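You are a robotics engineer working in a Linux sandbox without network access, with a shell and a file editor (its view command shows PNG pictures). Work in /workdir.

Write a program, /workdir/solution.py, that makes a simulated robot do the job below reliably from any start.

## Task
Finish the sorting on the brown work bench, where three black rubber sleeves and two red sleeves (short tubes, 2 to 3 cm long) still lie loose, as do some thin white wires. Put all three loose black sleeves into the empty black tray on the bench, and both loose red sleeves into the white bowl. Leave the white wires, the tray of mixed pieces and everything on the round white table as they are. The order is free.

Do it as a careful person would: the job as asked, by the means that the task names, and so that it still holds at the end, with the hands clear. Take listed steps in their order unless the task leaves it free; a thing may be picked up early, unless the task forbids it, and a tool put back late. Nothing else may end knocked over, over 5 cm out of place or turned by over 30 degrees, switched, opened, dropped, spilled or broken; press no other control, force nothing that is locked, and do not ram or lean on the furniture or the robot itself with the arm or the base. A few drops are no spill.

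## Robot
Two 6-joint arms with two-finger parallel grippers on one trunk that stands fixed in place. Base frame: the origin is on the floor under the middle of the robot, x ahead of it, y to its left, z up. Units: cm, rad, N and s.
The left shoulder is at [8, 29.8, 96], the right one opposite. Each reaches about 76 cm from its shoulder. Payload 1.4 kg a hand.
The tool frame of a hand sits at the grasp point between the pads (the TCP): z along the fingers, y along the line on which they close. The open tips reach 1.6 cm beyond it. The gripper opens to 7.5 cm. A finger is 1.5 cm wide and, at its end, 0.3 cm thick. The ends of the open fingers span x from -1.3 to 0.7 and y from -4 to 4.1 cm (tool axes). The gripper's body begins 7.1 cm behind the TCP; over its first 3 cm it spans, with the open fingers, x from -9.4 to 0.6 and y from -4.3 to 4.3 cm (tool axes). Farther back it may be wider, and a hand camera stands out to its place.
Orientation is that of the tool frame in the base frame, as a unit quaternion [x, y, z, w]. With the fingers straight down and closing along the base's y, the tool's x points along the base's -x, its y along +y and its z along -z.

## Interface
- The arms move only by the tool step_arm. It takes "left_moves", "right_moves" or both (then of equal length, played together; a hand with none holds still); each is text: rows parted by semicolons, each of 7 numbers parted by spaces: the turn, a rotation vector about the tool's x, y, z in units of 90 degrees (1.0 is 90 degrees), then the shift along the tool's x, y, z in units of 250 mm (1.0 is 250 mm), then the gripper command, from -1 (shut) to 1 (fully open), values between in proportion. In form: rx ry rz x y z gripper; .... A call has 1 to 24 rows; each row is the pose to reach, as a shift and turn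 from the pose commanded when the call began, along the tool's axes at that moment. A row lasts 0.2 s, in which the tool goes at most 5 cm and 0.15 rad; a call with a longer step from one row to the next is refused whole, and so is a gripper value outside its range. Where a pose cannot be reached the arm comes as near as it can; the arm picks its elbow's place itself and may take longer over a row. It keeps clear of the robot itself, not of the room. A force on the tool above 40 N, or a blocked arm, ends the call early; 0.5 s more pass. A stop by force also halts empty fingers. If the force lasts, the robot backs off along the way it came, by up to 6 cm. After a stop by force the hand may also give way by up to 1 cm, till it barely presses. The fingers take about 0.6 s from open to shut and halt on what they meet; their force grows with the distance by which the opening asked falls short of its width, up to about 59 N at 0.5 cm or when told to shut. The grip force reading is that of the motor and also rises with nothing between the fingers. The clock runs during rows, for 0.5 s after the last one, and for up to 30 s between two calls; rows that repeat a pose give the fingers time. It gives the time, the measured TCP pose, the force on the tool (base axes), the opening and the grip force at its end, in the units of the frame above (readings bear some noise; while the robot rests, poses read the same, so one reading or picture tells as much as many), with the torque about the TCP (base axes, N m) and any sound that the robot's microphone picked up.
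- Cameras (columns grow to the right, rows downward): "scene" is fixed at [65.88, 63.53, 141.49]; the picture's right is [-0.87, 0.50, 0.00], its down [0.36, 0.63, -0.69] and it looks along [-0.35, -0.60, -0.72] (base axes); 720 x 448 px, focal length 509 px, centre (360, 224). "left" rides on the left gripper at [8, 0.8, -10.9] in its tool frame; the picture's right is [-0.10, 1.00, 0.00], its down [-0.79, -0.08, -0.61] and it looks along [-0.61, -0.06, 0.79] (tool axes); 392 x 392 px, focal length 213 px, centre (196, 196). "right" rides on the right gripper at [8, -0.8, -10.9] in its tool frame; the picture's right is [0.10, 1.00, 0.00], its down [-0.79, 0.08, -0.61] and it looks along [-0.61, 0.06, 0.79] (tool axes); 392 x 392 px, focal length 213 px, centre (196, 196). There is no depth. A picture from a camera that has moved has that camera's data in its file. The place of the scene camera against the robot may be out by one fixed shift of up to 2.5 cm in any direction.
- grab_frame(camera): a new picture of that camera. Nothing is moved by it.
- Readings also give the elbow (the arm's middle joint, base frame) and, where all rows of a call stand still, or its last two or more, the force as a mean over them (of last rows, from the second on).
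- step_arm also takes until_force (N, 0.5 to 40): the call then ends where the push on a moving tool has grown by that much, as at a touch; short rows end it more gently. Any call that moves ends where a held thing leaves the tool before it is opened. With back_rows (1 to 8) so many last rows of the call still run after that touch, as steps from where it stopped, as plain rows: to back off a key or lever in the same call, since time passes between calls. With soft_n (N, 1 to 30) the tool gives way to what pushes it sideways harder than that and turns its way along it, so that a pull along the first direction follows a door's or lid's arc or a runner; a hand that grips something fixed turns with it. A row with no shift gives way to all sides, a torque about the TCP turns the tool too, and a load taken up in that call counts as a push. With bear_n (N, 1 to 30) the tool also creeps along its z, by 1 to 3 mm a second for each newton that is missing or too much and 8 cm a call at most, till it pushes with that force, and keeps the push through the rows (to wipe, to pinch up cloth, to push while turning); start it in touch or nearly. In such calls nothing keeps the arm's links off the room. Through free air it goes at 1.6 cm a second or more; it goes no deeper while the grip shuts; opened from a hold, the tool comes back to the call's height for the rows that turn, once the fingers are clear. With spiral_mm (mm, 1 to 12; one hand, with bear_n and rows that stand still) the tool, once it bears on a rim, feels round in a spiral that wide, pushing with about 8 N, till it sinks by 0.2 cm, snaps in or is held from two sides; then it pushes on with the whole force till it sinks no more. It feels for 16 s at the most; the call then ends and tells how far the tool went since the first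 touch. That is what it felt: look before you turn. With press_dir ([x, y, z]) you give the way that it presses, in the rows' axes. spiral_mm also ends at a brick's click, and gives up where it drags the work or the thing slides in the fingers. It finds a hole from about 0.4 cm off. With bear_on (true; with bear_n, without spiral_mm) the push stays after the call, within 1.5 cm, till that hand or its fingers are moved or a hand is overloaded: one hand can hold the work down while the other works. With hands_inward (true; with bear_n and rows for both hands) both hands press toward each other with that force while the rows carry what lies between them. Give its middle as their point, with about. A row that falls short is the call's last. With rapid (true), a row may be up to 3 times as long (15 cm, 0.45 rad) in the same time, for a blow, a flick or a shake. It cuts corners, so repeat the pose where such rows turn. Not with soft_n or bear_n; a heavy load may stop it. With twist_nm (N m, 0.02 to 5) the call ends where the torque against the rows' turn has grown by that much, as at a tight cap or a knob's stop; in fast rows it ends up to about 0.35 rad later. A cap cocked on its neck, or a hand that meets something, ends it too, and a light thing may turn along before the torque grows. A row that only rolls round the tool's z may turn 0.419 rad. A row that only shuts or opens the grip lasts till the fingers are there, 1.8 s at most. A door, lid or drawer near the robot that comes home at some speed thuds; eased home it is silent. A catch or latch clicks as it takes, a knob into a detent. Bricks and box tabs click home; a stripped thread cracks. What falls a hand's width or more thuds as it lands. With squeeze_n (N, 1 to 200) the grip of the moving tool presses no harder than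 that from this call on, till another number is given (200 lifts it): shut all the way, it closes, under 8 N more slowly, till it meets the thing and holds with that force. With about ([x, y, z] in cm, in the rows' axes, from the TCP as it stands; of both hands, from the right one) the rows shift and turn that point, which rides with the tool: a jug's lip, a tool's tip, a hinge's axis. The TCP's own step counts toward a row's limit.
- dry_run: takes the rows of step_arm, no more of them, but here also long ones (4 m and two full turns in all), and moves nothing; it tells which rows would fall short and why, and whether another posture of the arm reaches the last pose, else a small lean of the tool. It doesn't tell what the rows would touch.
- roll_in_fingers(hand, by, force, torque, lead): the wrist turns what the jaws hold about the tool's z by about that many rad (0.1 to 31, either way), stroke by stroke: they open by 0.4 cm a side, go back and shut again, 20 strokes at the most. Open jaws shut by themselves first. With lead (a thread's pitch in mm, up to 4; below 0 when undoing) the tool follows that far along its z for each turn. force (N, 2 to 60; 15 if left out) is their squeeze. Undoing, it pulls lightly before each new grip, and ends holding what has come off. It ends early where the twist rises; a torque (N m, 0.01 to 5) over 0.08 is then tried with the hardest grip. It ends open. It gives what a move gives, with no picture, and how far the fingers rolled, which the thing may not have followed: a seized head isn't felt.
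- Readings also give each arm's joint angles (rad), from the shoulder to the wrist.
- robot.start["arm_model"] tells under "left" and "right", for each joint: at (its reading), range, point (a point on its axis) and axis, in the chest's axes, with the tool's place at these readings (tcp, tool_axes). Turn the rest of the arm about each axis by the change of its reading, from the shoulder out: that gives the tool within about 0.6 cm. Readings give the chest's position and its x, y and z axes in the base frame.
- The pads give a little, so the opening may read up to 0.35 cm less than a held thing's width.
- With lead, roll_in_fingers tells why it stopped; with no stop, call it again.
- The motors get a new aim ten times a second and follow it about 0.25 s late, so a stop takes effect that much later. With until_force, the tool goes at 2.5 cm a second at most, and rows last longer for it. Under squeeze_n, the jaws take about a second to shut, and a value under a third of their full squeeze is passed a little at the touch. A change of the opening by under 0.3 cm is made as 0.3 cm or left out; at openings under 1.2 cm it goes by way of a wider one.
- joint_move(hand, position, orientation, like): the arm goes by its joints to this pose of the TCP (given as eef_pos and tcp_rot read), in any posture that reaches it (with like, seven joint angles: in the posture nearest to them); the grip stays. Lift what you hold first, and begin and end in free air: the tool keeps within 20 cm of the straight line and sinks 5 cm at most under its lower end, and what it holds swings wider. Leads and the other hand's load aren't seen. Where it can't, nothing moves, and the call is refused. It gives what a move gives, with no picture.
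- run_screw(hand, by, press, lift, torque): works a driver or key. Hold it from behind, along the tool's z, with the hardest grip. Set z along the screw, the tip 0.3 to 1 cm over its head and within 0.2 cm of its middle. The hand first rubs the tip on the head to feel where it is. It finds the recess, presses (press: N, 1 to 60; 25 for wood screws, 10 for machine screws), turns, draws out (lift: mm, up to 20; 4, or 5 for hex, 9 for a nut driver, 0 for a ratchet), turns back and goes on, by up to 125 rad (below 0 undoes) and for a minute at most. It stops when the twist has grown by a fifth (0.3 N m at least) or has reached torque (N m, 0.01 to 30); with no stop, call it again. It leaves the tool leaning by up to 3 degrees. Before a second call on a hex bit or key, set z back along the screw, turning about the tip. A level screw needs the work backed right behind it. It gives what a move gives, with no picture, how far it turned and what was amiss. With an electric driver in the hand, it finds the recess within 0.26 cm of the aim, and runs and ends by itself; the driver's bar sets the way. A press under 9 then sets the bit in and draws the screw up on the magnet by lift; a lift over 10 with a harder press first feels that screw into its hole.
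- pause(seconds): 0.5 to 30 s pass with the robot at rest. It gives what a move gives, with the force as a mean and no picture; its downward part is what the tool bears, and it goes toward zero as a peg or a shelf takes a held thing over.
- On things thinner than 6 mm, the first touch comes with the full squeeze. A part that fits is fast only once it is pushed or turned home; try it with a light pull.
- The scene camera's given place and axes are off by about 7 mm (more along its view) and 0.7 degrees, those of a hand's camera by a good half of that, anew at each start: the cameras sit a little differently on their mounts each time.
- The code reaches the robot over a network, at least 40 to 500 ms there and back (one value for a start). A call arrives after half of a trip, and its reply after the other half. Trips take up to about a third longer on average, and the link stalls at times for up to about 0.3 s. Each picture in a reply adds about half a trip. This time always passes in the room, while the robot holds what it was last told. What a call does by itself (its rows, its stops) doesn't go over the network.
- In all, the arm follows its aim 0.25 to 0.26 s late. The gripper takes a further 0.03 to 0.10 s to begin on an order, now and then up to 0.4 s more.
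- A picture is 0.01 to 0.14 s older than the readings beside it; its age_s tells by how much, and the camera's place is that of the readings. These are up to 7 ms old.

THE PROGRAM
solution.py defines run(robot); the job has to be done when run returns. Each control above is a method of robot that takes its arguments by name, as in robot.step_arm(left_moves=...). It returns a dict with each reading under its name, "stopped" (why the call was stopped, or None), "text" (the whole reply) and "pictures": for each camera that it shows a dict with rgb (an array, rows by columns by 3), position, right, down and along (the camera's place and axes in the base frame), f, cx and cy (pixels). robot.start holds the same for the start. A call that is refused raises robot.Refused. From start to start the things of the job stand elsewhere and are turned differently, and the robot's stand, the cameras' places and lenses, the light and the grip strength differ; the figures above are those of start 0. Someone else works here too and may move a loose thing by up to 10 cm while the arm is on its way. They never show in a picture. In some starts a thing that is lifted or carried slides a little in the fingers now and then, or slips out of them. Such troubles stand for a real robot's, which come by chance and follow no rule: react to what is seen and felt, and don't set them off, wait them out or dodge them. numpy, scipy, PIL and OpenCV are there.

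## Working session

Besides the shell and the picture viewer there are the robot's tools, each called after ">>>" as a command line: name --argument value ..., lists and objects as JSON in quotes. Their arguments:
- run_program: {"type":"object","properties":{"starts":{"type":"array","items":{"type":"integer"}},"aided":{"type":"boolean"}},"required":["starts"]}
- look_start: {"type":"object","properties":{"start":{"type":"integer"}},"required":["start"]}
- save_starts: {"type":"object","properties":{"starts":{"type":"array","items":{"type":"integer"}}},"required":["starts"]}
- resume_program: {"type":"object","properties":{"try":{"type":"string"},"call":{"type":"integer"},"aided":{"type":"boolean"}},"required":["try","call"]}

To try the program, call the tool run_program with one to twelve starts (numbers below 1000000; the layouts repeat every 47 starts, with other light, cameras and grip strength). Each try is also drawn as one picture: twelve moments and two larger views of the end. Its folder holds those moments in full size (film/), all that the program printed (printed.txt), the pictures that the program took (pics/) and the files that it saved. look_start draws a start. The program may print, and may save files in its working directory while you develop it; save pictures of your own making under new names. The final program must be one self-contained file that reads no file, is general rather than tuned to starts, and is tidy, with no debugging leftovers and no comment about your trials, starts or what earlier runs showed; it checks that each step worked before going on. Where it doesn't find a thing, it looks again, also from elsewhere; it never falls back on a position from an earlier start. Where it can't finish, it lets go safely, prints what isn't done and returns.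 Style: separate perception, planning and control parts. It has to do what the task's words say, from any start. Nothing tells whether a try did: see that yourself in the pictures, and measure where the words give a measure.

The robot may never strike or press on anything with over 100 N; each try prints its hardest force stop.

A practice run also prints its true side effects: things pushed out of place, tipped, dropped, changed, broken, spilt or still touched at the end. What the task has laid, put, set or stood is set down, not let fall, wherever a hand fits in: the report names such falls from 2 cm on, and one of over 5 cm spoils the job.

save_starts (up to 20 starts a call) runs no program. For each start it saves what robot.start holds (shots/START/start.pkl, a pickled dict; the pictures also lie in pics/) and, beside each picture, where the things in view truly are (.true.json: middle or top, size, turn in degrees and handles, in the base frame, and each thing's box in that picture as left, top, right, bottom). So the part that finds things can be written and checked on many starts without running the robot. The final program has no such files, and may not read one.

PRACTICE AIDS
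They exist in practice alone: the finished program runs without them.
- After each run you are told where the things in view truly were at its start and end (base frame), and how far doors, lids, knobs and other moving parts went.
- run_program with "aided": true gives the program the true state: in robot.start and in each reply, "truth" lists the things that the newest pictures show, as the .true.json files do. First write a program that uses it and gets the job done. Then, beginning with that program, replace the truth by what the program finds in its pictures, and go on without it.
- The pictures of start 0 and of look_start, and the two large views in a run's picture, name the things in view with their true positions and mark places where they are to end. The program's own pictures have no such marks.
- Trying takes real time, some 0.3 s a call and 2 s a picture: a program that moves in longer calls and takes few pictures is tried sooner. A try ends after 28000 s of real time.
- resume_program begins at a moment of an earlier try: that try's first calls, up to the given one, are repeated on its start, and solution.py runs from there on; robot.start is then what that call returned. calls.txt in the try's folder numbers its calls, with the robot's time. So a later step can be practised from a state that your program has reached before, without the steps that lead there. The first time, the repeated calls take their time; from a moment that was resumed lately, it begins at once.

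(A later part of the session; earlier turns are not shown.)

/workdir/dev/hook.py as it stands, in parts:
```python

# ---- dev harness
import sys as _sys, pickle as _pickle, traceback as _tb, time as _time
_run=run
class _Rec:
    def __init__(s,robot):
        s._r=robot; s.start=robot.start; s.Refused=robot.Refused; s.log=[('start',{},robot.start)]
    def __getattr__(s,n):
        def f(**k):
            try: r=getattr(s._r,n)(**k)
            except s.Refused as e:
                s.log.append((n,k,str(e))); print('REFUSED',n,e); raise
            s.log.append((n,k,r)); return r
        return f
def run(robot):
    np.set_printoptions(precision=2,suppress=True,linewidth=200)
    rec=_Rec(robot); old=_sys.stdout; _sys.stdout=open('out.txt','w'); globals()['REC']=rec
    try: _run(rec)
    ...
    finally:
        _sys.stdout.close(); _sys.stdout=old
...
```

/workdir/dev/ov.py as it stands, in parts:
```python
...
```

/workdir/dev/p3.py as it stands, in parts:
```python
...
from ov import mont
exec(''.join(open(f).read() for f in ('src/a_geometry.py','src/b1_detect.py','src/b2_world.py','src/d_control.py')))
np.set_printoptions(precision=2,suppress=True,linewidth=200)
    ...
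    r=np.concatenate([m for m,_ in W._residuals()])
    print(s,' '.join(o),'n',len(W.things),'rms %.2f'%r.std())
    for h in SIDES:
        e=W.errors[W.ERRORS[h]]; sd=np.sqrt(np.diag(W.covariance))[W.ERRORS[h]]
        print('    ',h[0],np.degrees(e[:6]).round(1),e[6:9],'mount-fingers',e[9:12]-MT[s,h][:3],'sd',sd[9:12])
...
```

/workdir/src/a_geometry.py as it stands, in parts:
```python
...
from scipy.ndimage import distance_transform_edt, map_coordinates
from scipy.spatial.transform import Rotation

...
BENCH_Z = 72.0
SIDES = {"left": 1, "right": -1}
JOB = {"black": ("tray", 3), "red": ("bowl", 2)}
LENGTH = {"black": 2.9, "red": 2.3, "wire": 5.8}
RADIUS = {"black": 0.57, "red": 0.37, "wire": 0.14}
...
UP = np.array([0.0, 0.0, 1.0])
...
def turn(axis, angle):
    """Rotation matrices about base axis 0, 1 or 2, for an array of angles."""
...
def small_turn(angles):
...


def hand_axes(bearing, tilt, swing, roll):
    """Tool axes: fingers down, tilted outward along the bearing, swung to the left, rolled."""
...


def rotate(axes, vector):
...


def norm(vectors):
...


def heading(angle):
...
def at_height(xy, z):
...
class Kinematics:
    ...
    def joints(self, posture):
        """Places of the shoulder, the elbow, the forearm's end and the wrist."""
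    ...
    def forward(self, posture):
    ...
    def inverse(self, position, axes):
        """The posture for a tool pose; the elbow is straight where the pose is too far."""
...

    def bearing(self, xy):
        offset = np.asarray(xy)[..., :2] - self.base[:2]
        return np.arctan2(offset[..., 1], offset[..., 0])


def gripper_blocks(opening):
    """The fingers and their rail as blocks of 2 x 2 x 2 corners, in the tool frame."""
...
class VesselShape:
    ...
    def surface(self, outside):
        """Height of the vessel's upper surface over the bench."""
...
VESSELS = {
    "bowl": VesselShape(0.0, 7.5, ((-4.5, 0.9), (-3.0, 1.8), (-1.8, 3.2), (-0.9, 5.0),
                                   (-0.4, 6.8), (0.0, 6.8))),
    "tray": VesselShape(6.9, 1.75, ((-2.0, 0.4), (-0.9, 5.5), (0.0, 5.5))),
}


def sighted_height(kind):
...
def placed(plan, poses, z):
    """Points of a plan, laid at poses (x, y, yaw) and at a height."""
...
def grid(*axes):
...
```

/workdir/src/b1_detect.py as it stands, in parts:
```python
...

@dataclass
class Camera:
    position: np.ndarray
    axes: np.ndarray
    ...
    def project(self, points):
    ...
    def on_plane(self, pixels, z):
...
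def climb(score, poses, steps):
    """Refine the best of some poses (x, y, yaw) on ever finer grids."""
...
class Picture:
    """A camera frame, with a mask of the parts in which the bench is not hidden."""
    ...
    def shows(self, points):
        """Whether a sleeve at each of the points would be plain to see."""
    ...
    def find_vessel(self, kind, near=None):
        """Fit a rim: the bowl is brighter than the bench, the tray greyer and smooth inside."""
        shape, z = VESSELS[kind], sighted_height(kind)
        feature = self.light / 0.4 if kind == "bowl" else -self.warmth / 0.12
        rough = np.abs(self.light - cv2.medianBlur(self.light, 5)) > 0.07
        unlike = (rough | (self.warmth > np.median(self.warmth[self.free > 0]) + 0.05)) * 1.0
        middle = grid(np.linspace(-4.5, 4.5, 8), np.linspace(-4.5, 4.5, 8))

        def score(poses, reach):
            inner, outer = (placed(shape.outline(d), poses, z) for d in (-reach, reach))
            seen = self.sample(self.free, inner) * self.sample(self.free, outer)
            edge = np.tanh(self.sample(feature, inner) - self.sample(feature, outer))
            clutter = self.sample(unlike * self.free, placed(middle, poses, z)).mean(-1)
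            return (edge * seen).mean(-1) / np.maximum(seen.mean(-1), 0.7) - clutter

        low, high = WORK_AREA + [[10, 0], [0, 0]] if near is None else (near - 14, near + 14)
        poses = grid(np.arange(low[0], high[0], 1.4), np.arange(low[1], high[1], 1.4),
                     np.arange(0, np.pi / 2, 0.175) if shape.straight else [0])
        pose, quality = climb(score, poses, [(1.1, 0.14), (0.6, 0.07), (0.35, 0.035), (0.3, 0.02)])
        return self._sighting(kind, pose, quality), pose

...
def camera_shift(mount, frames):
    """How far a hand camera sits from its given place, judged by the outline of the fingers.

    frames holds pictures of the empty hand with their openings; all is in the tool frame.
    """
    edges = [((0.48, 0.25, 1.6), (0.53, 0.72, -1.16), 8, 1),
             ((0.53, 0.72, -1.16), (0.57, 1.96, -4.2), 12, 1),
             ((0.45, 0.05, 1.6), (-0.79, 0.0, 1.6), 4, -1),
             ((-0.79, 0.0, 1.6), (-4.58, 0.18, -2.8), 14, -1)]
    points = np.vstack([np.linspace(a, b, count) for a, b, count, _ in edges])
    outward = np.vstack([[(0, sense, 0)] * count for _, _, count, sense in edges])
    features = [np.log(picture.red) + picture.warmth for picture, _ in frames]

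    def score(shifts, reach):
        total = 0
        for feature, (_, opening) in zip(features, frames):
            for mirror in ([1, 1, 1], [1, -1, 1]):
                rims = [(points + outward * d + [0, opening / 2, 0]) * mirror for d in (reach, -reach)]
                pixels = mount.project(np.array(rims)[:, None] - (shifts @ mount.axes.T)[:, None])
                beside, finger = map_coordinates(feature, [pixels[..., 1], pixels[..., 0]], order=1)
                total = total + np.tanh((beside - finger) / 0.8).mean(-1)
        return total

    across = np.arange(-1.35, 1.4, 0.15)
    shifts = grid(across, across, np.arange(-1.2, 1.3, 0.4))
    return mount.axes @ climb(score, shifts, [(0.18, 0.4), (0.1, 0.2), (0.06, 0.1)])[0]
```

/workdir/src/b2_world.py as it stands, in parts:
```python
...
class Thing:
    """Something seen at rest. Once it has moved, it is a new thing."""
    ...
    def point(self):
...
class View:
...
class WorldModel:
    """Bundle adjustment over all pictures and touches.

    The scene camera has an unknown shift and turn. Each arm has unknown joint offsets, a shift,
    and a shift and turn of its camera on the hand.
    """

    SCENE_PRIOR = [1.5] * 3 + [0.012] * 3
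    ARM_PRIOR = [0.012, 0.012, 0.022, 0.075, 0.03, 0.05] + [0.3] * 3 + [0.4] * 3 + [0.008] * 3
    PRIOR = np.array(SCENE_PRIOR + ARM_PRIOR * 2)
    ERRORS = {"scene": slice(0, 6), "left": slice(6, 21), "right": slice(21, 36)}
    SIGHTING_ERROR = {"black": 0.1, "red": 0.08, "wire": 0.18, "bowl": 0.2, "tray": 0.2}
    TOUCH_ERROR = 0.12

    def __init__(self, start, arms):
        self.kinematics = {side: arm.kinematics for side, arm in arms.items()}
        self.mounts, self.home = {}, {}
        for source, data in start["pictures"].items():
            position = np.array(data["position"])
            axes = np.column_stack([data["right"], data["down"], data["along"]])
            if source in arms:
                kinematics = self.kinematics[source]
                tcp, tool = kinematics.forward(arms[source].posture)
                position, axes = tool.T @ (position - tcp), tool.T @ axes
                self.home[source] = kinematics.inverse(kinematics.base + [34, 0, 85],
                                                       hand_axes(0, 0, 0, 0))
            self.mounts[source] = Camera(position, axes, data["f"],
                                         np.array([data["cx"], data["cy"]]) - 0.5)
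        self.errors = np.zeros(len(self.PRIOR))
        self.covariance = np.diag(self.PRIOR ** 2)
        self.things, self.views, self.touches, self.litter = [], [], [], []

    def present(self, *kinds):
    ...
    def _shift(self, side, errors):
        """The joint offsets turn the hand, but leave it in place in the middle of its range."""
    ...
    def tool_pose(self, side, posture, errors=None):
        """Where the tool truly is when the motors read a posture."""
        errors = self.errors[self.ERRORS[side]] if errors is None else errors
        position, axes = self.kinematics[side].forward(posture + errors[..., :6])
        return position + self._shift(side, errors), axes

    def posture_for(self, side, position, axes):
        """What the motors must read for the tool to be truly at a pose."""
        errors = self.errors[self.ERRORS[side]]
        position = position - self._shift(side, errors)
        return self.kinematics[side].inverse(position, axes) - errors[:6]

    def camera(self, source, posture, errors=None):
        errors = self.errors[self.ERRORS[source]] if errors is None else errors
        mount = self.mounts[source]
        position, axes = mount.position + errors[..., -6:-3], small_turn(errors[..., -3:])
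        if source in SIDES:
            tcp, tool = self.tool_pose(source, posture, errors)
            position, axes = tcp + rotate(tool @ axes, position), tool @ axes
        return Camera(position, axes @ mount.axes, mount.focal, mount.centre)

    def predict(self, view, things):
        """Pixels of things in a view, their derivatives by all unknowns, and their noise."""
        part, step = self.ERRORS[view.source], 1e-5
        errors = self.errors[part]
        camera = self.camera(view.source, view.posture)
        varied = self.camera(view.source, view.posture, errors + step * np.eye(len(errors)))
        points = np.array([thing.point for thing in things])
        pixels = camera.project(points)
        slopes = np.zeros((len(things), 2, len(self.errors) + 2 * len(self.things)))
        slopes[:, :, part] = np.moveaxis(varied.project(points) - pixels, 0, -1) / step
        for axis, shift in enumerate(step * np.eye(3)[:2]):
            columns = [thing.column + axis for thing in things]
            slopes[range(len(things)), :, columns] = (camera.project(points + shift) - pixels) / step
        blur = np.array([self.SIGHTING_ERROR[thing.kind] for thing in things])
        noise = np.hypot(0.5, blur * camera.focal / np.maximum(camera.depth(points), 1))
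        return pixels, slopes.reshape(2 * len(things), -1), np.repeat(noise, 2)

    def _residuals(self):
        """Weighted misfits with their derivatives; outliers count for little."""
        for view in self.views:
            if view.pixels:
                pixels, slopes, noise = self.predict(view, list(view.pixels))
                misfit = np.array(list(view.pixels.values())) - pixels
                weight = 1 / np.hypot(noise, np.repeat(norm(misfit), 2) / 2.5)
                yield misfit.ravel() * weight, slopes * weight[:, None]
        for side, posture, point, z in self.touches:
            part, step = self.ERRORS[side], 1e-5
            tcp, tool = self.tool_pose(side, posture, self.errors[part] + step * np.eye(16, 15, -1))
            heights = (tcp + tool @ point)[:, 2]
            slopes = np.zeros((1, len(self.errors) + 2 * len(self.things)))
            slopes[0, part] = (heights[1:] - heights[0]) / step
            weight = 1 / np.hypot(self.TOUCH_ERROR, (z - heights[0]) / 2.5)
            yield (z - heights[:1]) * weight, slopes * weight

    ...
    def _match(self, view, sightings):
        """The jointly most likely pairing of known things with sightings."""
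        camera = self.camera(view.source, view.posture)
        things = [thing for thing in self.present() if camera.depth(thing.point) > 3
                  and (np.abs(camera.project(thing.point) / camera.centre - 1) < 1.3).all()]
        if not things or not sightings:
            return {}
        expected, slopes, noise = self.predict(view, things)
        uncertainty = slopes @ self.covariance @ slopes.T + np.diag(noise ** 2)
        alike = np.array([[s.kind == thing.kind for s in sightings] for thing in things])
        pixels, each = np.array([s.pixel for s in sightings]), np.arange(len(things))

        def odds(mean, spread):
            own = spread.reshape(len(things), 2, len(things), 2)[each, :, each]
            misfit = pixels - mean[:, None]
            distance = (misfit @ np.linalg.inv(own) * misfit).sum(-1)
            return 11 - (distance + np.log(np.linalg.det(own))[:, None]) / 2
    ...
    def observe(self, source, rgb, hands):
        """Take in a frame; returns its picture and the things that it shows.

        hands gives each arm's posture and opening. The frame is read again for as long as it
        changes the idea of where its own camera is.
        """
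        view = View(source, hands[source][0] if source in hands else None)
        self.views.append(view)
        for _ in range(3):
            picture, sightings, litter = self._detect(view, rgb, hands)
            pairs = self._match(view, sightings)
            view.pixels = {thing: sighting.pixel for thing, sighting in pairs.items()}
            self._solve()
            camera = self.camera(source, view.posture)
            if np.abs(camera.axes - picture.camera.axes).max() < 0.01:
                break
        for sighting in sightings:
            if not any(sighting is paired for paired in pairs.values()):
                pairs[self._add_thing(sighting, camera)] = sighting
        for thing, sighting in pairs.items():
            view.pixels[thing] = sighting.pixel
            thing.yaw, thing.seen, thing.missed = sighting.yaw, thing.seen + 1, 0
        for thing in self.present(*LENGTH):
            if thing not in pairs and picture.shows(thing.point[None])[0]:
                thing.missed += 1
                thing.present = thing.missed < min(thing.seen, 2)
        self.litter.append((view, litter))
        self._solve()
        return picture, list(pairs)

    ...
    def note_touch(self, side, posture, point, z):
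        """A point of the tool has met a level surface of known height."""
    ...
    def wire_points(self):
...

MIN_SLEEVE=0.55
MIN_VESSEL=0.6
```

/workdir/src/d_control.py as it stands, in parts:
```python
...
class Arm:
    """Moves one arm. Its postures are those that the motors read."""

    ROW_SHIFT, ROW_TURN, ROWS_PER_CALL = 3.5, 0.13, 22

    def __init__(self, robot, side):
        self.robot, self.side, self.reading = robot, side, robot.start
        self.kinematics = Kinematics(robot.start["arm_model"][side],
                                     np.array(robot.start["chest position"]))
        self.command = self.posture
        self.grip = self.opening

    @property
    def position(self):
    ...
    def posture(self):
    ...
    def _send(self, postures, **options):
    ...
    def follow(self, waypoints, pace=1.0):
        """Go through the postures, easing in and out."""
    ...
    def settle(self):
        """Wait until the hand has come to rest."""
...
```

```bash
cd /workdir; python3 - <<'E'
s=open('src/b1_detect.py').read()
s=s.replace("return mount.axes @ climb(score","return climb(score").replace("all is in the tool frame.","the shift is in camera axes.")
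s=s.replace("features = [np.log(picture.red) + picture.warmth for picture, _ in frames]","pictures = [Picture(rgb, mount) for rgb, _ in frames]\n    features = [np.log(picture.red) + picture.warmth for picture in pictures]")
s=s.replace('''the tray greyer and smooth inside."""''','''a tray greyer.

        The empty tray is told from the one of mixed pieces by its smooth inside.
        """''')
s=s.replace('''            return (edge * seen)''','''            if kind == "mixed":
                clutter = 2 * np.maximum(0.3 - clutter, 0)
            return (edge * seen)''')
s=s.replace("WORK_AREA + [[10, 0], [0, 0]] if","WORK_AREA + [[10, -9], [0, 9]] if")
open('src/b1_detect.py','w').write(s)

s=open('src/a_geometry.py').read()
s=s.replace('''(0.0, 5.5))),
}
''','''(0.0, 5.5))),
}
VESSELS["mixed"] = VESSELS["tray"]
''')
s=s.replace('''    def bearing(self, xy):''','''    def sag(self, posture):
        """How far the joints give under the arm's own weight, unseen by the motors."""
        reach = norm((self.joints(posture)[..., 3, :] - self.base)[..., :2])
        give = np.zeros_like(posture)
        give[..., 1] = -0.00065 * (reach - 37)
        give[..., 3] = -0.016 * np.cos(posture[..., 1:4].sum(-1))
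        give[..., 4] = -0.016 * posture[..., 4]
        return give

    def bearing(self, xy):''')
open('src/a_geometry.py','w').write(s)

s=open('src/b2_world.py').read()
s=s.replace('''[0.3] * 3 + [0.4] * 3 + [0.008] * 3''','''[0.3, 0.3, 0.4, 0.08, 0.08, 0.3] + [0.008] * 3''')
s=s.replace('''"bowl": 0.2, "tray": 0.2}''','''"bowl": 0.2, "tray": 0.2,
                      "mixed": 0.6}
    JOINT_PLAY = np.array([0.003, 0.001, 0.0015, 0.003, 0.003, 0.003])''')
s=s.replace('''        position, axes = self.kinematics[side].forward(posture + errors[..., :6])
''','''        kinematics, posture = self.kinematics[side], posture + errors[..., :6]
        position, axes = kinematics.forward(posture + kinematics.sag(posture))
''')
s=s.replace('''        position = position - self._shift(side, errors)
        return self.kinematics[side].inverse(position, axes) - errors[:6]
''','''        posture = self.kinematics[side].inverse(position - self._shift(side, errors), axes)
        return posture - self.kinematics[side].sag(posture) - errors[:6]
''')
s=s.replace('''        position, axes = mount.position + errors[..., -6:-3], small_turn(errors[..., -3:])
''','''        position = mount.position + rotate(mount.axes, self.shifts[source] + errors[..., -6:-3])
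        axes = small_turn(errors[..., -3:])
''')
s=s.replace('''        self.errors = np.zeros(len(self.PRIOR))
''','''        self.shifts = {source: np.zeros(3) for source in self.mounts}
        self.finger_frames = {side: [] for side in arms}
        self.errors = np.zeros(len(self.PRIOR))
''')
s=s.replace('''        return pixels, slopes.reshape(2 * len(things), -1), np.repeat(noise, 2)
''','''        slopes, noise = slopes.reshape(2 * len(things), -1), np.diag(np.repeat(noise, 2) ** 2)
        if view.source in SIDES:
            play = slopes[:, part][:, :6] * self.JOINT_PLAY
            noise += play @ play.T
        return pixels, slopes, noise
''')
s=s.replace('''                misfit = np.array(list(view.pixels.values())) - pixels
                weight = 1 / np.hypot(noise, np.repeat(norm(misfit), 2) / 2.5)
                yield misfit.ravel() * weight, slopes * weight[:, None]
''','''                misfit = np.array(list(view.pixels.values())) - pixels
                noise += np.diag(np.repeat(norm(misfit) / 3, 2) ** 2)
                weight = np.linalg.inv(np.linalg.cholesky(noise))
                yield weight @ misfit.ravel(), weight @ slopes
''')
s=s.replace("slopes.T + np.diag(noise ** 2)","slopes.T + noise")
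s=s.replace('''        self.views.append(view)
''','''        self.views.append(view)
        if source in hands and hands[source][1] > 2 and len(self.finger_frames[source]) < 7:
            self.finger_frames[source].append((rgb, hands[source][1]))
            self.shifts[source] = camera_shift(self.mounts[source], self.finger_frames[source])
''')
s=s.replace("return picture, list(pairs)","""camera = self.camera(source, view.posture)
        return picture, {thing: camera.on_plane(pixel, thing.point[2])[:2]
                         for thing, pixel in view.pixels.items()}""").replace("returns its picture and the things that it shows.","returns its picture and where it shows which things.")
s=s.replace("\n\nMIN_SLEEVE=0.55\nMIN_VESSEL=0.6\n","\n\n")
open('src/b2_world.py','w').write(s)
s=open('src/b1_detect.py').read()
s=s.replace("\n@dataclass\nclass Camera:","\nMIN_SLEEVE, MIN_VESSEL = 0.55, 0.6\n\n\n@dataclass\nclass Camera:")
open('src/b1_detect.py','w').write(s)
s=open('dev/p3.py').read()
s=s.replace("    for h in SIDES:\n        e=","    for h in SIDES if sys.argv[1]=='v' else ():\n        e=").replace("'rms %.2f'%r.std())","'rms %.2f'%r.std(),[(t.xy.round(),t.seen) for t in W.things if t.kind=='mixed'],W.errors[[14,29]])")
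open('dev/p3.py','w').write(s)
E
python3 dev/p3.py q 0 1 2 3 4 5 6 7 8 > /tmp/a & python3 dev/p3.py q 9 10 11 12 13 16 17 18 19 >/tmp/b; wait; cat /tmp/a /tmp/b
```

```text
0 bo7:-0.2,0.1 tr9:-0.2,0.1 bl8:-0.1,0.0 bl8:-0.2,0.1 bl9:-0.2,0.1 re5:-0.2,0.2 re6:-0.2,0.2 bl1:FALSE[31. 22.] bl1:FALSE[31. 41.] n 18 rms 0.37 [] [0.4 0.3]
1 bo7:-0.4,-0.1 tr10:-0.3,-0.0 bl9:-0.2,-0.0 bl9:-0.1,0.0 bl8:-0.2,-0.0 re8:-0.2,-0.0 re5:-0.2,-0.1 bl1:FALSE[ 32. -26.] bl1:FALSE[31. -4.] n 21 rms 0.43 [(array([71., 50.]), 3)] [0.3  0.19]
2 bo6:-0.3,0.1 tr6:-0.3,0.0 bl5:-0.1,-0.1 bl7:-0.2,-0.0 bl8:-0.2,0.0 re8:-0.2,0.1 re8:-0.2,0.1 bl1:FALSE[85. 47.] bl1:FALSE[31.  9.] bl1:FALSE[32. 29.] n 18 rms 0.37 [(array([71., 50.]), 1)] [0.26 0.36]
3 bo7:-0.1,-0.1 tr4:-0.4,-0.3 bl7:-0.2,0.1 bl7:-0.2,0.0 bl8:-0.2,0.0 re9:-0.0,-0.0 re8:0.1,0.0 n 13 rms 0.49 [] [0.33 0.23]
4 bo9:-0.1,0.1 tr6:-0.2,-0.2 bl10:-0.2,-0.0 bl9:-0.2,0.0 bl8:-0.2,-0.0 re9:-0.1,0.1 re8:-0.1,0.1 bl1:FALSE[71. 54.] n 15 rms 0.41 [] [0.25 0.17]
5 bo8:-0.3,0.1 tr6:-0.2,-0.1 bl7:-0.2,-0.1 bl9:-0.2,-0.0 bl5:-0.2,-0.2 bl1:FALSE[62. 49.] re9:-0.2,0.1 re8:-0.2,0.0 n 16 rms 0.44 [(array([71., 55.]), 1)] [0.36 0.4 ]
6 bo7:-0.4,0.1 tr7:-0.3,0.1 bl9:-0.2,0.1 bl9:-0.2,0.0 bl8:-0.2,0.0 re8:-0.2,0.0 re4:-0.2,0.0 bl1:FALSE[66. 54.] n 16 rms 0.43 [] [0.28 0.18]
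7 bo9:-0.3,-0.0 tr6:-0.4,-0.1 bl9:-0.1,0.0 bl10:-0.3,-0.0 bl8:-0.3,0.0 re5:-0.1,-0.1 re8:-0.1,0.0 n 14 rms 0.40 [(array([76., 55.]), 2)] [0.29 0.04]
8 bo6:-0.1,-0.1 tr6:-0.1,-0.2 bl10:-0.1,-0.0 bl8:-0.2,-0.0 bl9:-0.1,0.1 re7:-0.0,0.0 re9:-0.1,0.0 bl1:FALSE[90. -9.] n 18 rms 0.51 [] [0.31 0.36]
9 bo6:-0.2,0.2 tr6:-0.0,0.1 bl8:-0.1,0.0 bl8:-0.2,0.0 bl7:-0.1,-0.1 bl1:FALSE[61. 47.] re9:-0.2,0.1 bl1:FALSE[85. 47.] re1:-0.2,0.1 n 18 rms 0.36 [(array([71., 50.]), 1)] [0.35 0.44]
10 bo6:-0.4,0.0 tr6:-0.4,0.0 bl9:-0.3,0.1 bl8:-0.3,0.0 bl8:-0.3,0.1 re9:-0.3,0.1 re5:-0.3,0.1 n 21 rms 0.41 [(array([76., 60.]), 2)] [0.49 0.32]
11 bo5:-0.3,0.0 tr7:-0.2,0.1 bl8:-0.2,-0.0 bl9:-0.2,-0.0 re8:-0.3,0.0 re11:-0.3,0.1 bl7:-0.2,0.0 bl1:FALSE[71. 43.] n 19 rms 0.40 [] [0.53 0.42]
12 bo6:-0.3,0.1 tr7:-0.1,0.0 bl9:0.0,0.0 bl10:-0.0,0.0 bl9:-0.1,0.0 re6:-0.2,0.1 re7:-0.2,0.1 bl1:FALSE[37.  4.] n 15 rms 0.44 [] [0.31 0.23]
13 bo7:0.2,0.0 tr5:0.1,-0.2 bl9:0.1,-0.2 bl8:0.1,0.0 bl8:-0.0,-0.1 re8:0.1,0.1 re9:0.1,0.1 bl1:FALSE[62. 50.] n 20 rms 0.44 [] [0.42 0.39]
16 bo5:-0.1,-0.1 tr6:-0.2,-0.1 bl9:-0.2,-0.1 bl8:-0.1,-0.0 bl9:-0.1,-0.2 re8:-0.0,-0.1 re9:-0.2,0.1 n 13 rms 0.46 [] [0.49 0.43]
17 re7:-0.1,0.0 re6:-0.2,0.1 bo7:-0.2,-0.1 bl7:-0.2,-0.0 bl7:-0.2,-0.1 tr4:-0.4,-0.4 bl6:-0.2,-0.0 n 21 rms 0.41 [] [0.32 0.27]
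18 bo6:-0.2,0.0 tr6:-0.5,-0.1 bl8:-0.2,0.1 bl8:-0.3,0.1 bl9:-0.3,-0.0 re8:-0.2,0.1 re4:-0.1,0.0 n 16 rms 0.37 [(array([76., 60.]), 2)] [0.3  0.25]
19 bo6:-0.3,-0.0 tr6:-0.3,-0.1 bl10:-0.2,-0.1 bl8:-0.2,-0.1 bl8:-0.2,-0.0 re8:-0.2,0.0 re9:-0.2,0.0 bl1:FALSE[91. 48.] bl1:FALSE[36.  3.] bl1:FALSE[33. 25.] n 20 rms 0.42 [(array([75., 50.]), 1)] [0.36 0.32]
```

```bash
cd /workdir; cat > src/c_plan.py <<'E'
# ---------------------------------------------------------------------------------------------
# Planning
# ---------------------------------------------------------------------------------------------

TRAVEL_Z = BENCH_Z + 9.5
HOVER = 5.0
PINCH = np.array([-0.15, 0.0, 1.2])


def hand_points(opening):
    """Points all over the gripper and its camera, in the tool frame."""
    camera = [grid([-10.6, -13.6], [7.4, 10.8], [-2.3, 2.3]), grid([-11.4, -13], [-2, 8], [-1.5, 1.5])]
    points = []
    for block in [*gripper_blocks(opening), *np.roll(camera, -1, -1).reshape(-1, 2, 2, 2, 3)]:
        for axis in range(3):
            first, last = block.take(0, axis), block.take(-1, axis)
            block = np.linspace(first, last, 2 + int(norm(last - first).max() / 1.6), axis=axis)
        points.append(block.reshape(-1, 3))
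    return np.unique(np.vstack(points).round(3), axis=0)


def lowest(axes, points):
    """Height over the TCP of the lowest of some points of the tool."""
    return (axes[..., 2, :] @ points.T).min(-1)


def sleeve_points(kind, centre, direction):
    return centre + np.linspace(-0.5, 0.5, 5)[:, None] * LENGTH[kind] * direction


def clearance_table(shape):
    """Signed distance to a vessel, in steps of 1 mm across its rim and up from the bench."""
    outside, height = np.meshgrid(np.arange(-90, 60) / 10, np.arange(140) / 10, indexing="ij")
    solid = (outside > shape.profile[0][0]) & (height < shape.surface(outside))
    return (distance_transform_edt(~solid) - distance_transform_edt(solid)) / 10


@dataclass
class Target:
    """A true tool pose at which the fingers shut or open."""
    side: str
    position: np.ndarray
    axes: np.ndarray
    opening: float
    cost: float
    gap: float = 0.0


class Planner:
    def __init__(self, world):
        self.world = world
        self.tables = {kind: clearance_table(shape) for kind, shape in VESSELS.items()}
        self.hand = hand_points(3.0)

    def leeway(self, side, position, axes):
        return self.world.kinematics[side].leeway(self.world.posture_for(side, position, axes))

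    def clearance(self, points):
        """Distance from each set of points to the vessels' walls and to the robot's stand."""
        nearest = np.maximum(points[..., 0] - 17, points[..., 2] - 92).min(-1)
        for vessel in self.world.present(*VESSELS):
            local = (points[..., :2] - vessel.xy) @ turn(2, vessel.yaw)[:2, :2]
            across = np.clip(VESSELS[vessel.kind].outside(local) * 10 + 90.5, 0, 149).astype(int)
            up = np.clip((points[..., 2] - BENCH_Z) * 10 + 0.5, 0, 139).astype(int)
            nearest = np.minimum(nearest, self.tables[vessel.kind][across, up].min(-1))
        return nearest

    @staticmethod
    def _cheapest(costs, surcharge):
        """Index and cost of the best candidate; the slow surcharge is reckoned only as needed."""
        order, best = np.argsort(costs), (None, np.inf)
        for first in range(0, len(order), 100):
            batch = order[first:first + 100]
            if costs[batch[0]] >= best[1]:
                break
            total = costs[batch] + surcharge(batch)
            if total.min() < best[1]:
                best = (batch[total.argmin()], total.min())
        return best

    @staticmethod
    def _margin_cost(margin, least, ample):
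        return np.where(margin < least, np.inf, (np.maximum(ample - margin, 0) / (ample - least)) ** 2)

    def grasp(self, side, sleeve, xy, posture):
        """The best way to pinch a sleeve: across it if possible, else by its two ends."""
        options = [self._grasp(side, sleeve, xy, posture, endwise) for endwise in (False, True)]
        return min(filter(None, options), key=lambda target: target.cost, default=None)

    def _grasp(self, side, sleeve, xy, posture, endwise):
        width = LENGTH[sleeve.kind] if endwise else 2 * RADIUS[sleeve.kind]
        opening = width + 1.6
        hand = hand_points(opening)
        flip, skew, lean, tilt = np.radians(grid([0, 180], [-24, -12, 0, 12, 24],
                                                 range(-24, 25, 4), range(-48, 49, 8))).T
        axes = (turn(2, sleeve.yaw + flip + skew + endwise * np.pi / 2) @ turn(0, lean)
                @ hand_axes(0, tilt, 0, 0))
        positions = at_height(xy - (axes @ PINCH)[:, :2], BENCH_Z - lowest(axes, hand))
        leeway = np.min([self.leeway(side, positions + offset, axes)
                         for offset in (-2 * UP, 2 * UP, -HOVER * axes[:, :, 2])], axis=0)
        raised_tip = np.abs(np.sin(lean)) * (width + 0.3) / RADIUS[sleeve.kind]
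        costs = (3 * endwise + (skew / 0.3) ** 2 + (tilt / 0.7) ** 2 + 2.5 * raised_tip ** 2
                 + 2 * self._margin_cost(leeway, 0.04, 0.2) + np.where(raised_tip > 1.25, np.inf, 0)
                 + 0.3 * norm(self.world.posture_for(side, positions, axes) - posture))
        others = [sleeve_points(thing.kind, thing.point, at_height(heading(thing.yaw), 0.0))
                  for thing in self.world.present(*JOB) if norm(thing.xy - xy) > 1.2]
        litter = cKDTree(np.vstack([self.world.wire_points(), *others, [[0, 0, 0]]]))

        def surcharge(batch):
            points = positions[batch, None] + hand @ axes[batch].swapaxes(1, 2)
            backed = points - HOVER * axes[batch, None, :, 2]
            walls = np.min([self.clearance(p) for p in (points, (points + backed) / 2, backed)], 0)
            small = litter.query(points[:, hand[:, 2] > -2])[0].min(-1)
            return 8 * self._margin_cost(walls, 0.1, 1.5) + 12 * self._margin_cost(small, 0, 1.5)

        best, cost = self._cheapest(costs, surcharge)
        return None if best is None else Target(side, positions[best], axes[best], opening, cost)

    def release(self, side, kind, load, vessel, taken, posture):
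        """The best way to set down a load, given as points of the tool, in a vessel.

        taken lists the spots, in the vessel's own plan, where sleeves already lie.
        """
        shape = VESSELS[vessel.kind]
        plan = grid(np.arange(-6, 6.1, 1.0), np.arange(-6, 6.1, 1.0))
        inset = shape.profile[0][0] - shape.outside(plan)
        plan, inset = plan[inset > -0.6], inset[inset > -0.6]
        costs = 1.5 * self._margin_cost(inset, -0.6, 2.5)
        for spot in taken:
            costs += 5 * self._margin_cost(norm(plan - spot), 0, 4)
        spots = placed(plan, vessel.pose, BENCH_Z + shape.surface(shape.outside(plan)))
        return self.set_down(side, kind, load, spots, costs, posture)

    def set_down(self, side, kind, load, spots, spot_costs, posture):
        opening = np.ptp(load[:, 1]) + 2 * RADIUS[kind] + 1.0
        body = np.vstack([hand_points(opening), load])
        index, tilt, swing, roll, gap = grid(
            range(len(spots)), np.radians(range(0, 81, 8)), np.radians([-15, 0, 15]),
            np.radians(range(-100, 101, 25)), [0, 0.7, 1.4, 2.5, 3.5]).T
        index = index.astype(int)
        axes = hand_axes(self.world.kinematics[side].bearing(spots[index]), tilt, swing, roll)
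        underside = np.minimum(lowest(axes, load) - RADIUS[kind], lowest(axes, body[body[:, 2] > -2]))
        positions = at_height((spots[index] - axes @ load.mean(0))[:, :2],
                              spots[index, 2] + gap - underside)
        leeway = np.minimum(*[self.leeway(side, positions + dz * UP, axes) for dz in (-1.5, 7)])
        costs = (spot_costs[index] + 2.5 * gap + (tilt / 0.8) ** 2 + (swing / 0.5) ** 2
                 + 2 * self._margin_cost(leeway, 0.04, 0.25)
                 + 0.3 * norm(self.world.posture_for(side, positions, axes) - posture))

        def surcharge(batch):
            points = positions[batch, None] + body @ axes[batch].swapaxes(1, 2)
            headroom = points[:, body[:, 2] < -3, 2].min(-1) - BENCH_Z - 0.7
            return 5 * self._margin_cost(np.minimum(self.clearance(points), headroom), 0.35, 1.5)

        best, cost = self._cheapest(costs, surcharge)
        if best is None:
            return None
        return Target(side, positions[best], axes[best], opening, cost, gap[best])

    def raised(self, side, position, axes):
        """The posture at travel height over a pose; the hand leans outward if it must."""
        kinematics = self.world.kinematics[side]
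        outward = turn(2, kinematics.bearing(position))
        leaning = outward @ turn(1, -np.radians(range(0, 60, 3))) @ outward.T @ axes
        positions = position + (axes - leaning) @ PINCH
        positions[:, 2] = np.maximum(positions[:, 2], TRAVEL_Z - lowest(leaning, self.hand))
        postures = self.world.posture_for(side, positions, leaning)
        return postures[np.minimum(kinematics.leeway(postures), 0.05).argmax()]

    def route(self, side, start, goal):
        """Postures from one high posture to another, arched so that the hand never dips."""
        share = np.linspace(0, 1, 13)
        path = np.linspace(start, goal, len(share))
        for _ in range(40):
            positions, axes = self.world.tool_pose(side, path)
            heights = positions[:, 2] + lowest(axes, self.hand)
            if heights.min() > min(heights[0], heights[-1], TRAVEL_Z) - 0.3:
                break
            path[:, 1] += 0.01 * np.sin(np.pi * share)
        return list(path)

    def parking(self, side):
        kinematics, place = self.world.kinematics[side], np.array([22.0, 36 * SIDES[side], 97])
        return kinematics.inverse(place, hand_axes(kinematics.bearing(place), 0, 0, 0))

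    def in_view(self, side, postures, points):
        """Which points a hand camera would see from near enough, above or beside its gripper."""
        camera = self.world.camera(side, postures)
        across, down = np.moveaxis(camera.project(points) / camera.centre - 1, -1, 0)
        rays = camera.position[..., None, :] - points
        return ((np.abs(across) < 0.85) & (down > -0.85) & (down < 0.7 * np.abs(across) - 0.3)
                & (rays[..., 2] > 0.55 * norm(rays)))

    def viewpoint(self, side, posture, points, worth):
        """The view that tells most about the arm's errors and about some points of the bench."""
        world, kinematics = self.world, self.world.kinematics[side]
        x, y, z, tilt, swing, roll = grid(range(32, 70, 7), range(-6, 37, 7), [88, 94],
                                          [-0.15, 0.15, 0.45, 0.75], [-0.2, 0.2],
                                          np.linspace(-1.8, 1.8, 9)).T
        places = np.column_stack([x, y * SIDES[side], z])
        axes = hand_axes(kinematics.bearing(places), tilt, swing, roll)
        postures = kinematics.inverse(places, axes)
        usable = (kinematics.leeway(postures) > 0.1) & (z + lowest(axes, self.hand) > TRAVEL_Z + 3)
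        postures = postures[usable]
        marks = [thing for thing in world.present("bowl", "tray", *LENGTH) if not thing.missed]
        visible = self.in_view(side, postures, np.array([t.point for t in marks]).reshape(-1, 3))
        value = self.in_view(side, postures, points) @ worth - 0.15 * norm(postures - posture)

        def information(index):
            things = list(itertools.compress(marks, visible[index]))
            if len(things) < 2:
                return -2
            _, slopes, noise = world.predict(View(side, postures[index]), things)
            before = slopes @ world.covariance @ slopes.T + noise
            return (np.linalg.slogdet(before)[1] - np.linalg.slogdet(noise)[1]) / 2

        shortlist = np.argsort(-(value + 0.5 * np.minimum(visible.sum(1), 5)))[:1200:2]
        return postures[max(shortlist, key=lambda index: value[index] + information(index))]


E
sed -i 's/^from scipy.spatial.transform/from scipy.spatial import cKDTree\nfrom scipy.spatial.transform/; /^FINGERTIP/d' src/a_geometry.py
python3 - <<'E'
s=open('/workdir/src/d_control.py').read().rstrip()+'''

    def correct(self, goal, tolerance=0.25):
        """Command beyond a goal until friction no longer holds the hand short of it."""
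        for _ in range(3):
            if norm(self.kinematics.forward(goal)[0] - self.position) < tolerance:
                return
            self._push(self.command + np.clip(goal - self.posture, -0.03, 0.03))

    def _push(self, posture):
        kinematics = self.kinematics
        posture = np.clip(posture, kinematics.low + 0.015, kinematics.high - 0.015)
        posture[2] = min(posture[2], -0.12)
        self._send([(self.command + posture) / 2, posture])

    def feel_down(self, goal, overshoot):
        """Lower the hand in small steps to a goal and a little beyond; True if it met something.

        The force reading is too coarse for this: a touch shows as the hand no longer following.
        """
        aim, stalls, stalled = self.kinematics.forward(goal)[0], 0, 0.0
        while self.position[2] > aim[2] - overshoot:
            before = self.position
            step = np.clip((before[2] - aim[2]) / 2, 0.35, 1.0)
            position, axes = self.kinematics.forward(self.command)
            sideways = np.clip(0.6 * (aim - before)[:2], -0.4, 0.4) * (stalls == 0)
            self._push(self.kinematics.inverse(position + at_height(sideways, -step), axes))
            follows = before[2] - self.position[2] > 0.28 * step
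            stalls, stalled = (0, 0.0) if follows else (stalls + 1, stalled + step)
            print('      feel', (self.position - aim).round(2), round(position[2] - step - aim[2], 2), self.reading[self.side + '_contact_force']) #DBG
            if stalled > 2.5 or (stalls >= 2 and self.position[2] < aim[2] + 0.8):
                return True
        return False

    def set_grip(self, opening):
        self.grip = opening
        self._send([self.command] * 5, squeeze_n=self.SQUEEZE)

    @property
    def holding(self):
        return self.grip == 0 and self.opening > 0.25


'''
s=s.replace("3.5, 0.13, 22\n","3.5, 0.13, 22\n    SQUEEZE = 14\n")
open('/workdir/src/d_control.py','w').write(s)
E
cat > src/e_task.py <<'E'
# ---------------------------------------------------------------------------------------------
# The job
# ---------------------------------------------------------------------------------------------

class Sorter:
    def __init__(self, robot):
        self.robot = robot
        self.arms = {side: Arm(robot, side) for side in SIDES}
        self.world = WorldModel(robot.start, self.arms)
        self.planner = Planner(self.world)
        self.parked = set()
        self.spots = {kind: [] for kind in JOB}
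        self.cells = at_height(grid(range(30, 76, 3), range(-48, 49, 3)), BENCH_Z)
        self.unseen = np.ones(len(self.cells))

    def pose(self, side):
        return self.world.tool_pose(side, self.arms[side].posture)

    def look(self, source):
        if source in self.arms:
            self.arms[source].settle()
        rgb = self.robot.grab_frame(camera=source)["pictures"][source]["rgb"]
        hands = {side: (arm.posture, arm.opening) for side, arm in self.arms.items()}
        picture, seen = self.world.observe(source, rgb, hands)
        self.unseen[picture.shows(self.cells)] *= 0.4 if source == "scene" else 0.15
        print(' ', N(), 'look', source, ' '.join(f"{t.kind[:2]}{xy.round(1)}" + '*' * (t.seen == 1) for t, xy in seen.items())) #DBG
        return seen

    def rise(self, side):
        position, axes = self.pose(side)
        if position[2] + lowest(axes, self.planner.hand) < TRAVEL_Z - 1:
            self.arms[side].follow([self.planner.raised(side, position, axes)], pace=0.6)

    def travel(self, side, goal):
        for other in set(SIDES) - self.parked - {side}:
            self.park(other)
        self.parked.discard(side)
        self.fly(side, goal)

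    def fly(self, side, goal):
        self.rise(side)
        self.arms[side].follow(self.planner.route(side, self.arms[side].command, goal))

    def park(self, side):
        self.fly(side, self.planner.parking(side))
        self.parked.add(side)

    def explore(self, side, eagerness):
        goal = self.planner.viewpoint(side, self.arms[side].posture, self.cells,
                                      eagerness * self.unseen / self.unseen.sum())
        self.travel(side, goal)
        self.unseen[self.planner.in_view(side, goal, self.cells)] *= 0.6
        self.look(side)

    def survey(self):
        for side, arm in self.arms.items():
            arm.grip = 2.8
            self.park(side)
        self.look("scene")
        for side in SIDES:
            for _ in range(4):
                self.explore(side, 2)

    def choose(self):
        options = []
        for sleeve, side in itertools.product(self.world.present(*JOB), SIDES):
            vessel = self.world.vessel(JOB[sleeve.kind][0])
            posture = self.arms[side].posture
            grasp = sleeve.seen > 1 and vessel and self.planner.grasp(side, sleeve, sleeve.xy, posture)
            release = grasp and self.planner.release(side, sleeve.kind, self.load(sleeve, sleeve.xy, grasp), vessel,
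                                                     self.spots[sleeve.kind], posture)
            if release:
                options.append((grasp.cost + release.cost + 2 * (side in self.parked), side, sleeve))
                print('    option', sleeve.kind, sleeve.xy, side, round(grasp.cost, 1), round(release.cost, 1)) #DBG
        return min(options, key=lambda option: option[0], default=(0, None, None))[1:]

    @staticmethod
    def load(sleeve, xy, grasp):
        direction = at_height(heading(sleeve.yaw), 0.0) @ grasp.axes
        direction *= [0, 1, 0] if abs(direction[1]) > 0.7 else [1, 0, 1]
        centre = (at_height(xy, sleeve.point[2]) - grasp.position) @ grasp.axes * [1, 0, 1]
        return sleeve_points(sleeve.kind, centre, direction / norm(direction))

    def pick(self, side, sleeve):
        arm, world, xy = self.arms[side], self.world, sleeve.xy
        for looks in range(5):
            grasp = self.planner.grasp(side, sleeve, xy, arm.posture)
            if not grasp:
                return None
            hover = grasp.position - HOVER * grasp.axes[:, 2]
            position, axes = self.pose(side)
            aligned = np.abs(axes - grasp.axes).max() < 0.35
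            print('   grasp', side, xy, 'cost %.1f' % grasp.cost, 'z', grasp.axes[:, 2], 'y', grasp.axes[:, 1], grasp.opening, TRUE(sleeve.kind, xy, sleeve.yaw)) #DBG
            if looks and aligned and norm(hover - position) < 1.8:
                break
            high = self.planner.raised(side, hover, grasp.axes)
            if looks and np.abs(high - arm.posture).max() < 0.5 and norm((hover - position)[:2]) < 3:
                arm.follow([high, world.posture_for(side, hover, grasp.axes)], pace=0.6)
            else:
                self.travel(side, high)
            seen = {t: place for t, place in self.look(side).items()
                    if t.kind == sleeve.kind and norm(place - xy) < 12}
            if not seen:
                sleeve.present = False
                return None
            sleeve, xy = min(seen.items(), key=lambda item: norm(item[1] - xy))
        else:
            return None
        arm.grip = grasp.opening
        above = world.posture_for(side, grasp.position + 1.2 * UP, grasp.axes)
        arm.follow([above], pace=0.4)
        arm.correct(above, 0.35)
        touched = arm.feel_down(world.posture_for(side, grasp.position, grasp.axes), 0.9)
        position, axes = self.pose(side)
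        fingers = hand_points(grasp.opening)
        tip = fingers[(fingers @ axes[2]).argmin()]
        print('   touch', touched, 'tip height %.2f' % (position[2] + axes[2] @ tip - BENCH_Z), 'off', (position + axes @ PINCH)[:2] - xy, 'r %.0f' % norm((position - arm.kinematics.base)[:2])) #DBG
        if touched and position[2] + axes[2] @ tip < BENCH_Z + 1:
            world.note_touch(side, arm.posture, tip, BENCH_Z)
        arm.set_grip(0)
        print('  ', N(), 'grip', arm.opening, arm.reading[side + '_finger_force']) #DBG
        if not arm.holding:
            arm.set_grip(grasp.opening)
        arm.follow([above, world.posture_for(side, hover, grasp.axes)], pace=0.4)
        self.rise(side)
        print('  ', N(), 'lifted', arm.opening, HELD(self, side), self.load(sleeve, xy, grasp).mean(0)) #DBG
        if not arm.holding:
            return None
        sleeve.present = False
        return self.load(sleeve, xy, grasp)

    def place(self, side, kind, load):
        arm, world = self.arms[side], self.world
        for looks in range(5):
            vessel = world.vessel(JOB[kind][0])
            release = self.planner.release(side, kind, load, vessel, self.spots[kind], arm.posture)
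            if not release or not arm.holding:
                return False
            print('   release', release.position, 'cost %.1f' % release.cost, 'gap', release.gap, 'z', release.axes[:, 2], 'x', release.axes[:, 0], TRUE(vessel.kind, vessel.xy, vessel.yaw)) #DBG
            high = self.planner.raised(side, release.position, release.axes)
            arrived = looks and norm((world.tool_pose(side, high)[0] - self.pose(side)[0])[:2]) < 3
            self.travel(side, high)
            if arrived:
                break
            self.look(side)
        way = [world.posture_for(side, release.position + dz * UP, release.axes) for dz in (6, 3.5, 1)]
        arm.follow(way, pace=0.4)
        touched = arm.feel_down(world.posture_for(side, release.position, release.axes),
                      -0.2 if release.gap else 0.3)
        held = arm.holding
        print('  ', N(), 'down', touched, held, self.pose(side)[0] - release.position, HELD(self, side)) #DBG
        arm.set_grip(release.opening)
        print('  ', N(), 'open', HELD(self, side)) #DBG
        arm.follow([*way[::-1], high], pace=0.4)
        self.look(side)
        if held:
            spot = (release.position + release.axes @ load.mean(0))[:2] - vessel.xy
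            self.spots[kind].append(spot @ turn(2, vessel.yaw)[:2, :2])
        return held

    def sort(self):
        self.survey()
        for _ in range(10):
            side, sleeve = self.choose()
            if not sleeve:
                break
            print(N(), 'PICK', sleeve.kind, sleeve.xy, side) #DBG
            load = self.pick(side, sleeve)
            if load is None or not self.place(side, sleeve.kind, load):
                print('FAILED') #DBG
                self.arms[side].grip = 2.8
                self.unseen[:] = 1
                self.explore(side, 4)
                self.look("scene")
        for side in set(SIDES) - self.parked:
            self.park(side)
        self.look("scene")


def run(robot):
    Sorter(robot).sort()
E
cat >> dev/hook.py <<'E'
def N(): return '[%d t%.0f]'%(len(REC.log)-1,[r for _,_,r in REC.log if isinstance(r,dict) and 'clock' in r][-1]['clock'])
def _truth(): 
    r=REC.log[-1][2]; return r.get('truth',[]) if isinstance(r,dict) else []
def TRUE(kind,xy,yaw):
    T=[t for t in _truth() if kind in t['name']]
    if not T: return ''
    t=min(T,key=lambda t:norm(xy-t['centre'][:2])); m=90 if kind=='tray' else 180
    return 'ERR %s yaw %.0f'%((xy-t['centre'][:2]).round(2),(np.degrees(yaw)-t['yaw']+m/2)%m-m/2)
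def HELD(S,side):
    p,A=S.pose(side); T=[t for t in _truth() if 'sleeve' in t['name']]
    if not T: return ''
    t=min(T,key=lambda t:norm(p-t['centre'])); return 'TRUE at %s in tool %s'%(t['centre'],((t['centre']-p)@A).round(2))
E
cat > build.sh <<'E'
#!/bin/bash
# ./build.sh dev|final
cd /workdir
if [ "$1" = final ]; then cat src/*.py | grep -v '#DBG' > solution.py; else cat src/*.py dev/hook.py > solution.py; fi
python3 -m py_compile solution.py && wc -l solution.py
E
chmod +x build.sh; ./build.sh dev
cat > dev/pl.py <<'E'
# plan-only test on calibrated worlds
import sys,pickle,time,glob,os; os.environ['OMP_NUM_THREADS']='1'; sys.path.insert(0,'.')
from solution import *
np.set_printoptions(precision=2,suppress=True,linewidth=200)
for s in map(int,sys.argv[1:]):
    class R: start=pickle.load(open(f'shots/{s}/start.pkl','rb'))
    S=Sorter(R); W=S.world; W.errors,th=pickle.load(open(f'dev/cal{s}.pkl','rb'))
    W.things=[Thing(k,xy,yaw,36+2*i,seen) for i,(k,xy,yaw,seen) in enumerate(th)]; W.wire_points=lambda:np.zeros((0,3)); W.covariance=np.diag(np.r_[W.PRIOR,np.ones(2*len(th))*.2]**2)
    t=time.time(); o=[]
    for sl in W.present(*JOB):
        if sl.seen<2: continue
        c=[]
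        for side in SIDES:
            q=S.planner.parking(side); g=S.planner.grasp(side,sl,sl.xy,q); r=g and S.planner.release(side,sl.kind,S.load(sl,sl.xy,g),W.vessel(JOB[sl.kind][0]),[],q)
            if r: c.append((g.cost+r.cost,f"{sl.kind[0]}{side[0].upper()} g{g.cost:.1f}{'E'*(g.opening>3.5)} r{r.cost:.1f}/{np.degrees(np.arccos(-r.axes[2,2])):.0f}°/{r.gap}"))
        o.append(min(c)[1] if c else f'NONE{sl.kind}{sl.xy}')
    t1=time.time(); S.planner.viewpoint('left',q,S.cells,S.unseen/100)
    print(s,' | '.join(o),'%.1fs %.1fs'%(t1-t,time.time()-t1))
E
python3 dev/pl.py 0 1 2 3 4 5 6 7 8 >/tmp/a & python3 dev/pl.py 9 10 11 12 13 16 17 18 19 >/tmp/b; wait; cat /tmp/a /tmp/b
```

```text
1253 solution.py
0 bR g0.5 r0.8/16°/0.0 | bL g0.6 r0.6/8°/0.0 | bL g0.6 r0.6/8°/0.0 | rL g0.5 r0.7/16°/0.0 | rL g0.4 r0.7/16°/0.0 7.3s 0.7s
1 bR g0.5 r0.9/24°/0.0 | bR g0.5 r0.9/24°/0.0 | bL g0.5 r1.1/24°/0.0 | rL g0.6 r1.6/40°/0.0 | rL g0.4 r1.6/40°/0.0 6.7s 0.6s
2 bR g0.4 r0.8/16°/0.0 | bR g0.5 r0.8/16°/0.0 | bR g0.5 r0.8/16°/0.0 | rL g0.4 r1.1/32°/0.0 | rL g0.7 r1.1/32°/0.0 20.0s 0.7s
3 bR g0.5 r0.7/16°/0.0 | bR g0.4 r0.7/16°/0.0 | bR g0.5 r0.7/16°/0.0 | rR g0.7 r0.7/16°/0.0 | rR g0.9 r0.7/16°/0.0 6.5s 0.6s
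4 bR g0.8 r1.4/40°/0.0 | bR g0.6 r1.4/32°/0.0 | bR g0.6 r1.4/32°/0.0 | rL g0.5 r0.6/8°/0.0 | rL g0.5 r0.6/8°/0.0 16.7s 0.6s
5 bR g0.5 r0.7/16°/0.0 | bR g0.5 r0.7/16°/0.0 | bR g0.5 r0.7/16°/0.0 | rR g0.7 r1.1/32°/0.0 | rR g0.7 r1.1/32°/0.0 7.6s 0.7s
6 bR g0.7 r1.1/32°/0.0 | bR g0.5 r1.1/32°/0.0 | bR g0.5 r1.1/32°/0.0 | rL g0.5 r0.8/24°/0.0 | rL g0.4 r0.8/24°/0.0 7.9s 0.5s
7 bR g2.2 r2.0/48°/0.0 | bR g0.7 r2.7/48°/0.0 | bR g0.6 r2.8/48°/0.0 | rL g0.9 r0.8/24°/0.0 | rL g0.6 r0.8/24°/0.0 25.4s 0.6s
8 bR g0.7 r1.0/24°/0.0 | bR g0.5 r1.0/24°/0.0 | bR g0.6 r1.0/24°/0.0 | rL g0.6 r1.1/32°/0.0 | rL g0.5 r1.1/32°/0.0 22.9s 0.6s
9 bR g0.5 r0.9/24°/0.0 | bR g0.6 r0.9/24°/0.0 | bR g0.4 r0.9/24°/0.0 | rL g0.7 r2.1/40°/0.0 6.5s 0.7s
10 bR g0.9 r2.8/48°/0.0 | bR g0.6 r3.0/48°/0.0 | bR g0.6 r3.4/48°/0.0 | rL g0.6 r5.0/48°/0.7 | rL g1.2 r5.4/48°/0.7 30.9s 0.6s
11 bR g0.7 r2.2/40°/0.0 | bR g0.7 r2.2/40°/0.0 | rL g0.6 r0.8/24°/0.0 | rL g1.8 r0.8/24°/0.0 | bR g0.9 r2.7/40°/0.0 16.5s 0.6s
12 bR g0.6 r3.6/48°/0.0 | bR g0.7 r3.5/48°/0.0 | bR g0.9 r3.6/48°/0.0 | rL g0.5 r0.9/24°/0.0 | rL g1.1 r0.9/24°/0.0 25.6s 0.7s
13 bR g0.7 r9.5/56°/2.5 | bR g0.7 r9.5/56°/2.5 | bR g0.4 r9.3/56°/2.5 | rL g0.5 r6.8/48°/1.4 | rL g0.5 r6.8/48°/1.4 22.9s 0.6s
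16 bR g0.6 r1.4/40°/0.0 | bR g0.7 r1.4/40°/0.0 | bR g0.9 r1.5/40°/0.0 | rL g0.8 r1.1/32°/0.0 | rL g0.5 r1.1/32°/0.0 6.8s 0.7s
17 rL g0.4 r0.6/8°/0.0 | rL g0.6 r0.6/8°/0.0 | bR g0.6 r1.5/40°/0.0 | bR g0.5 r1.5/40°/0.0 | bR g0.5 r1.5/40°/0.0 18.7s 0.5s
18 bL g0.7 r10.0/56°/2.5 | bR g0.6 r8.6/56°/2.5 | bR g0.5 r8.5/56°/2.5 | rL g0.7 r1.7/40°/0.0 | rL g0.5 r1.7/40°/0.0 38.3s 0.6s
19 bR g1.1 r1.8/40°/0.0 | bR g0.6 r2.0/40°/0.0 | bR g0.5 r2.0/40°/0.0 | rL g0.6 r7.8/48°/1.4 | rL g0.5 r8.1/48°/1.4 15.0s 0.6s
```

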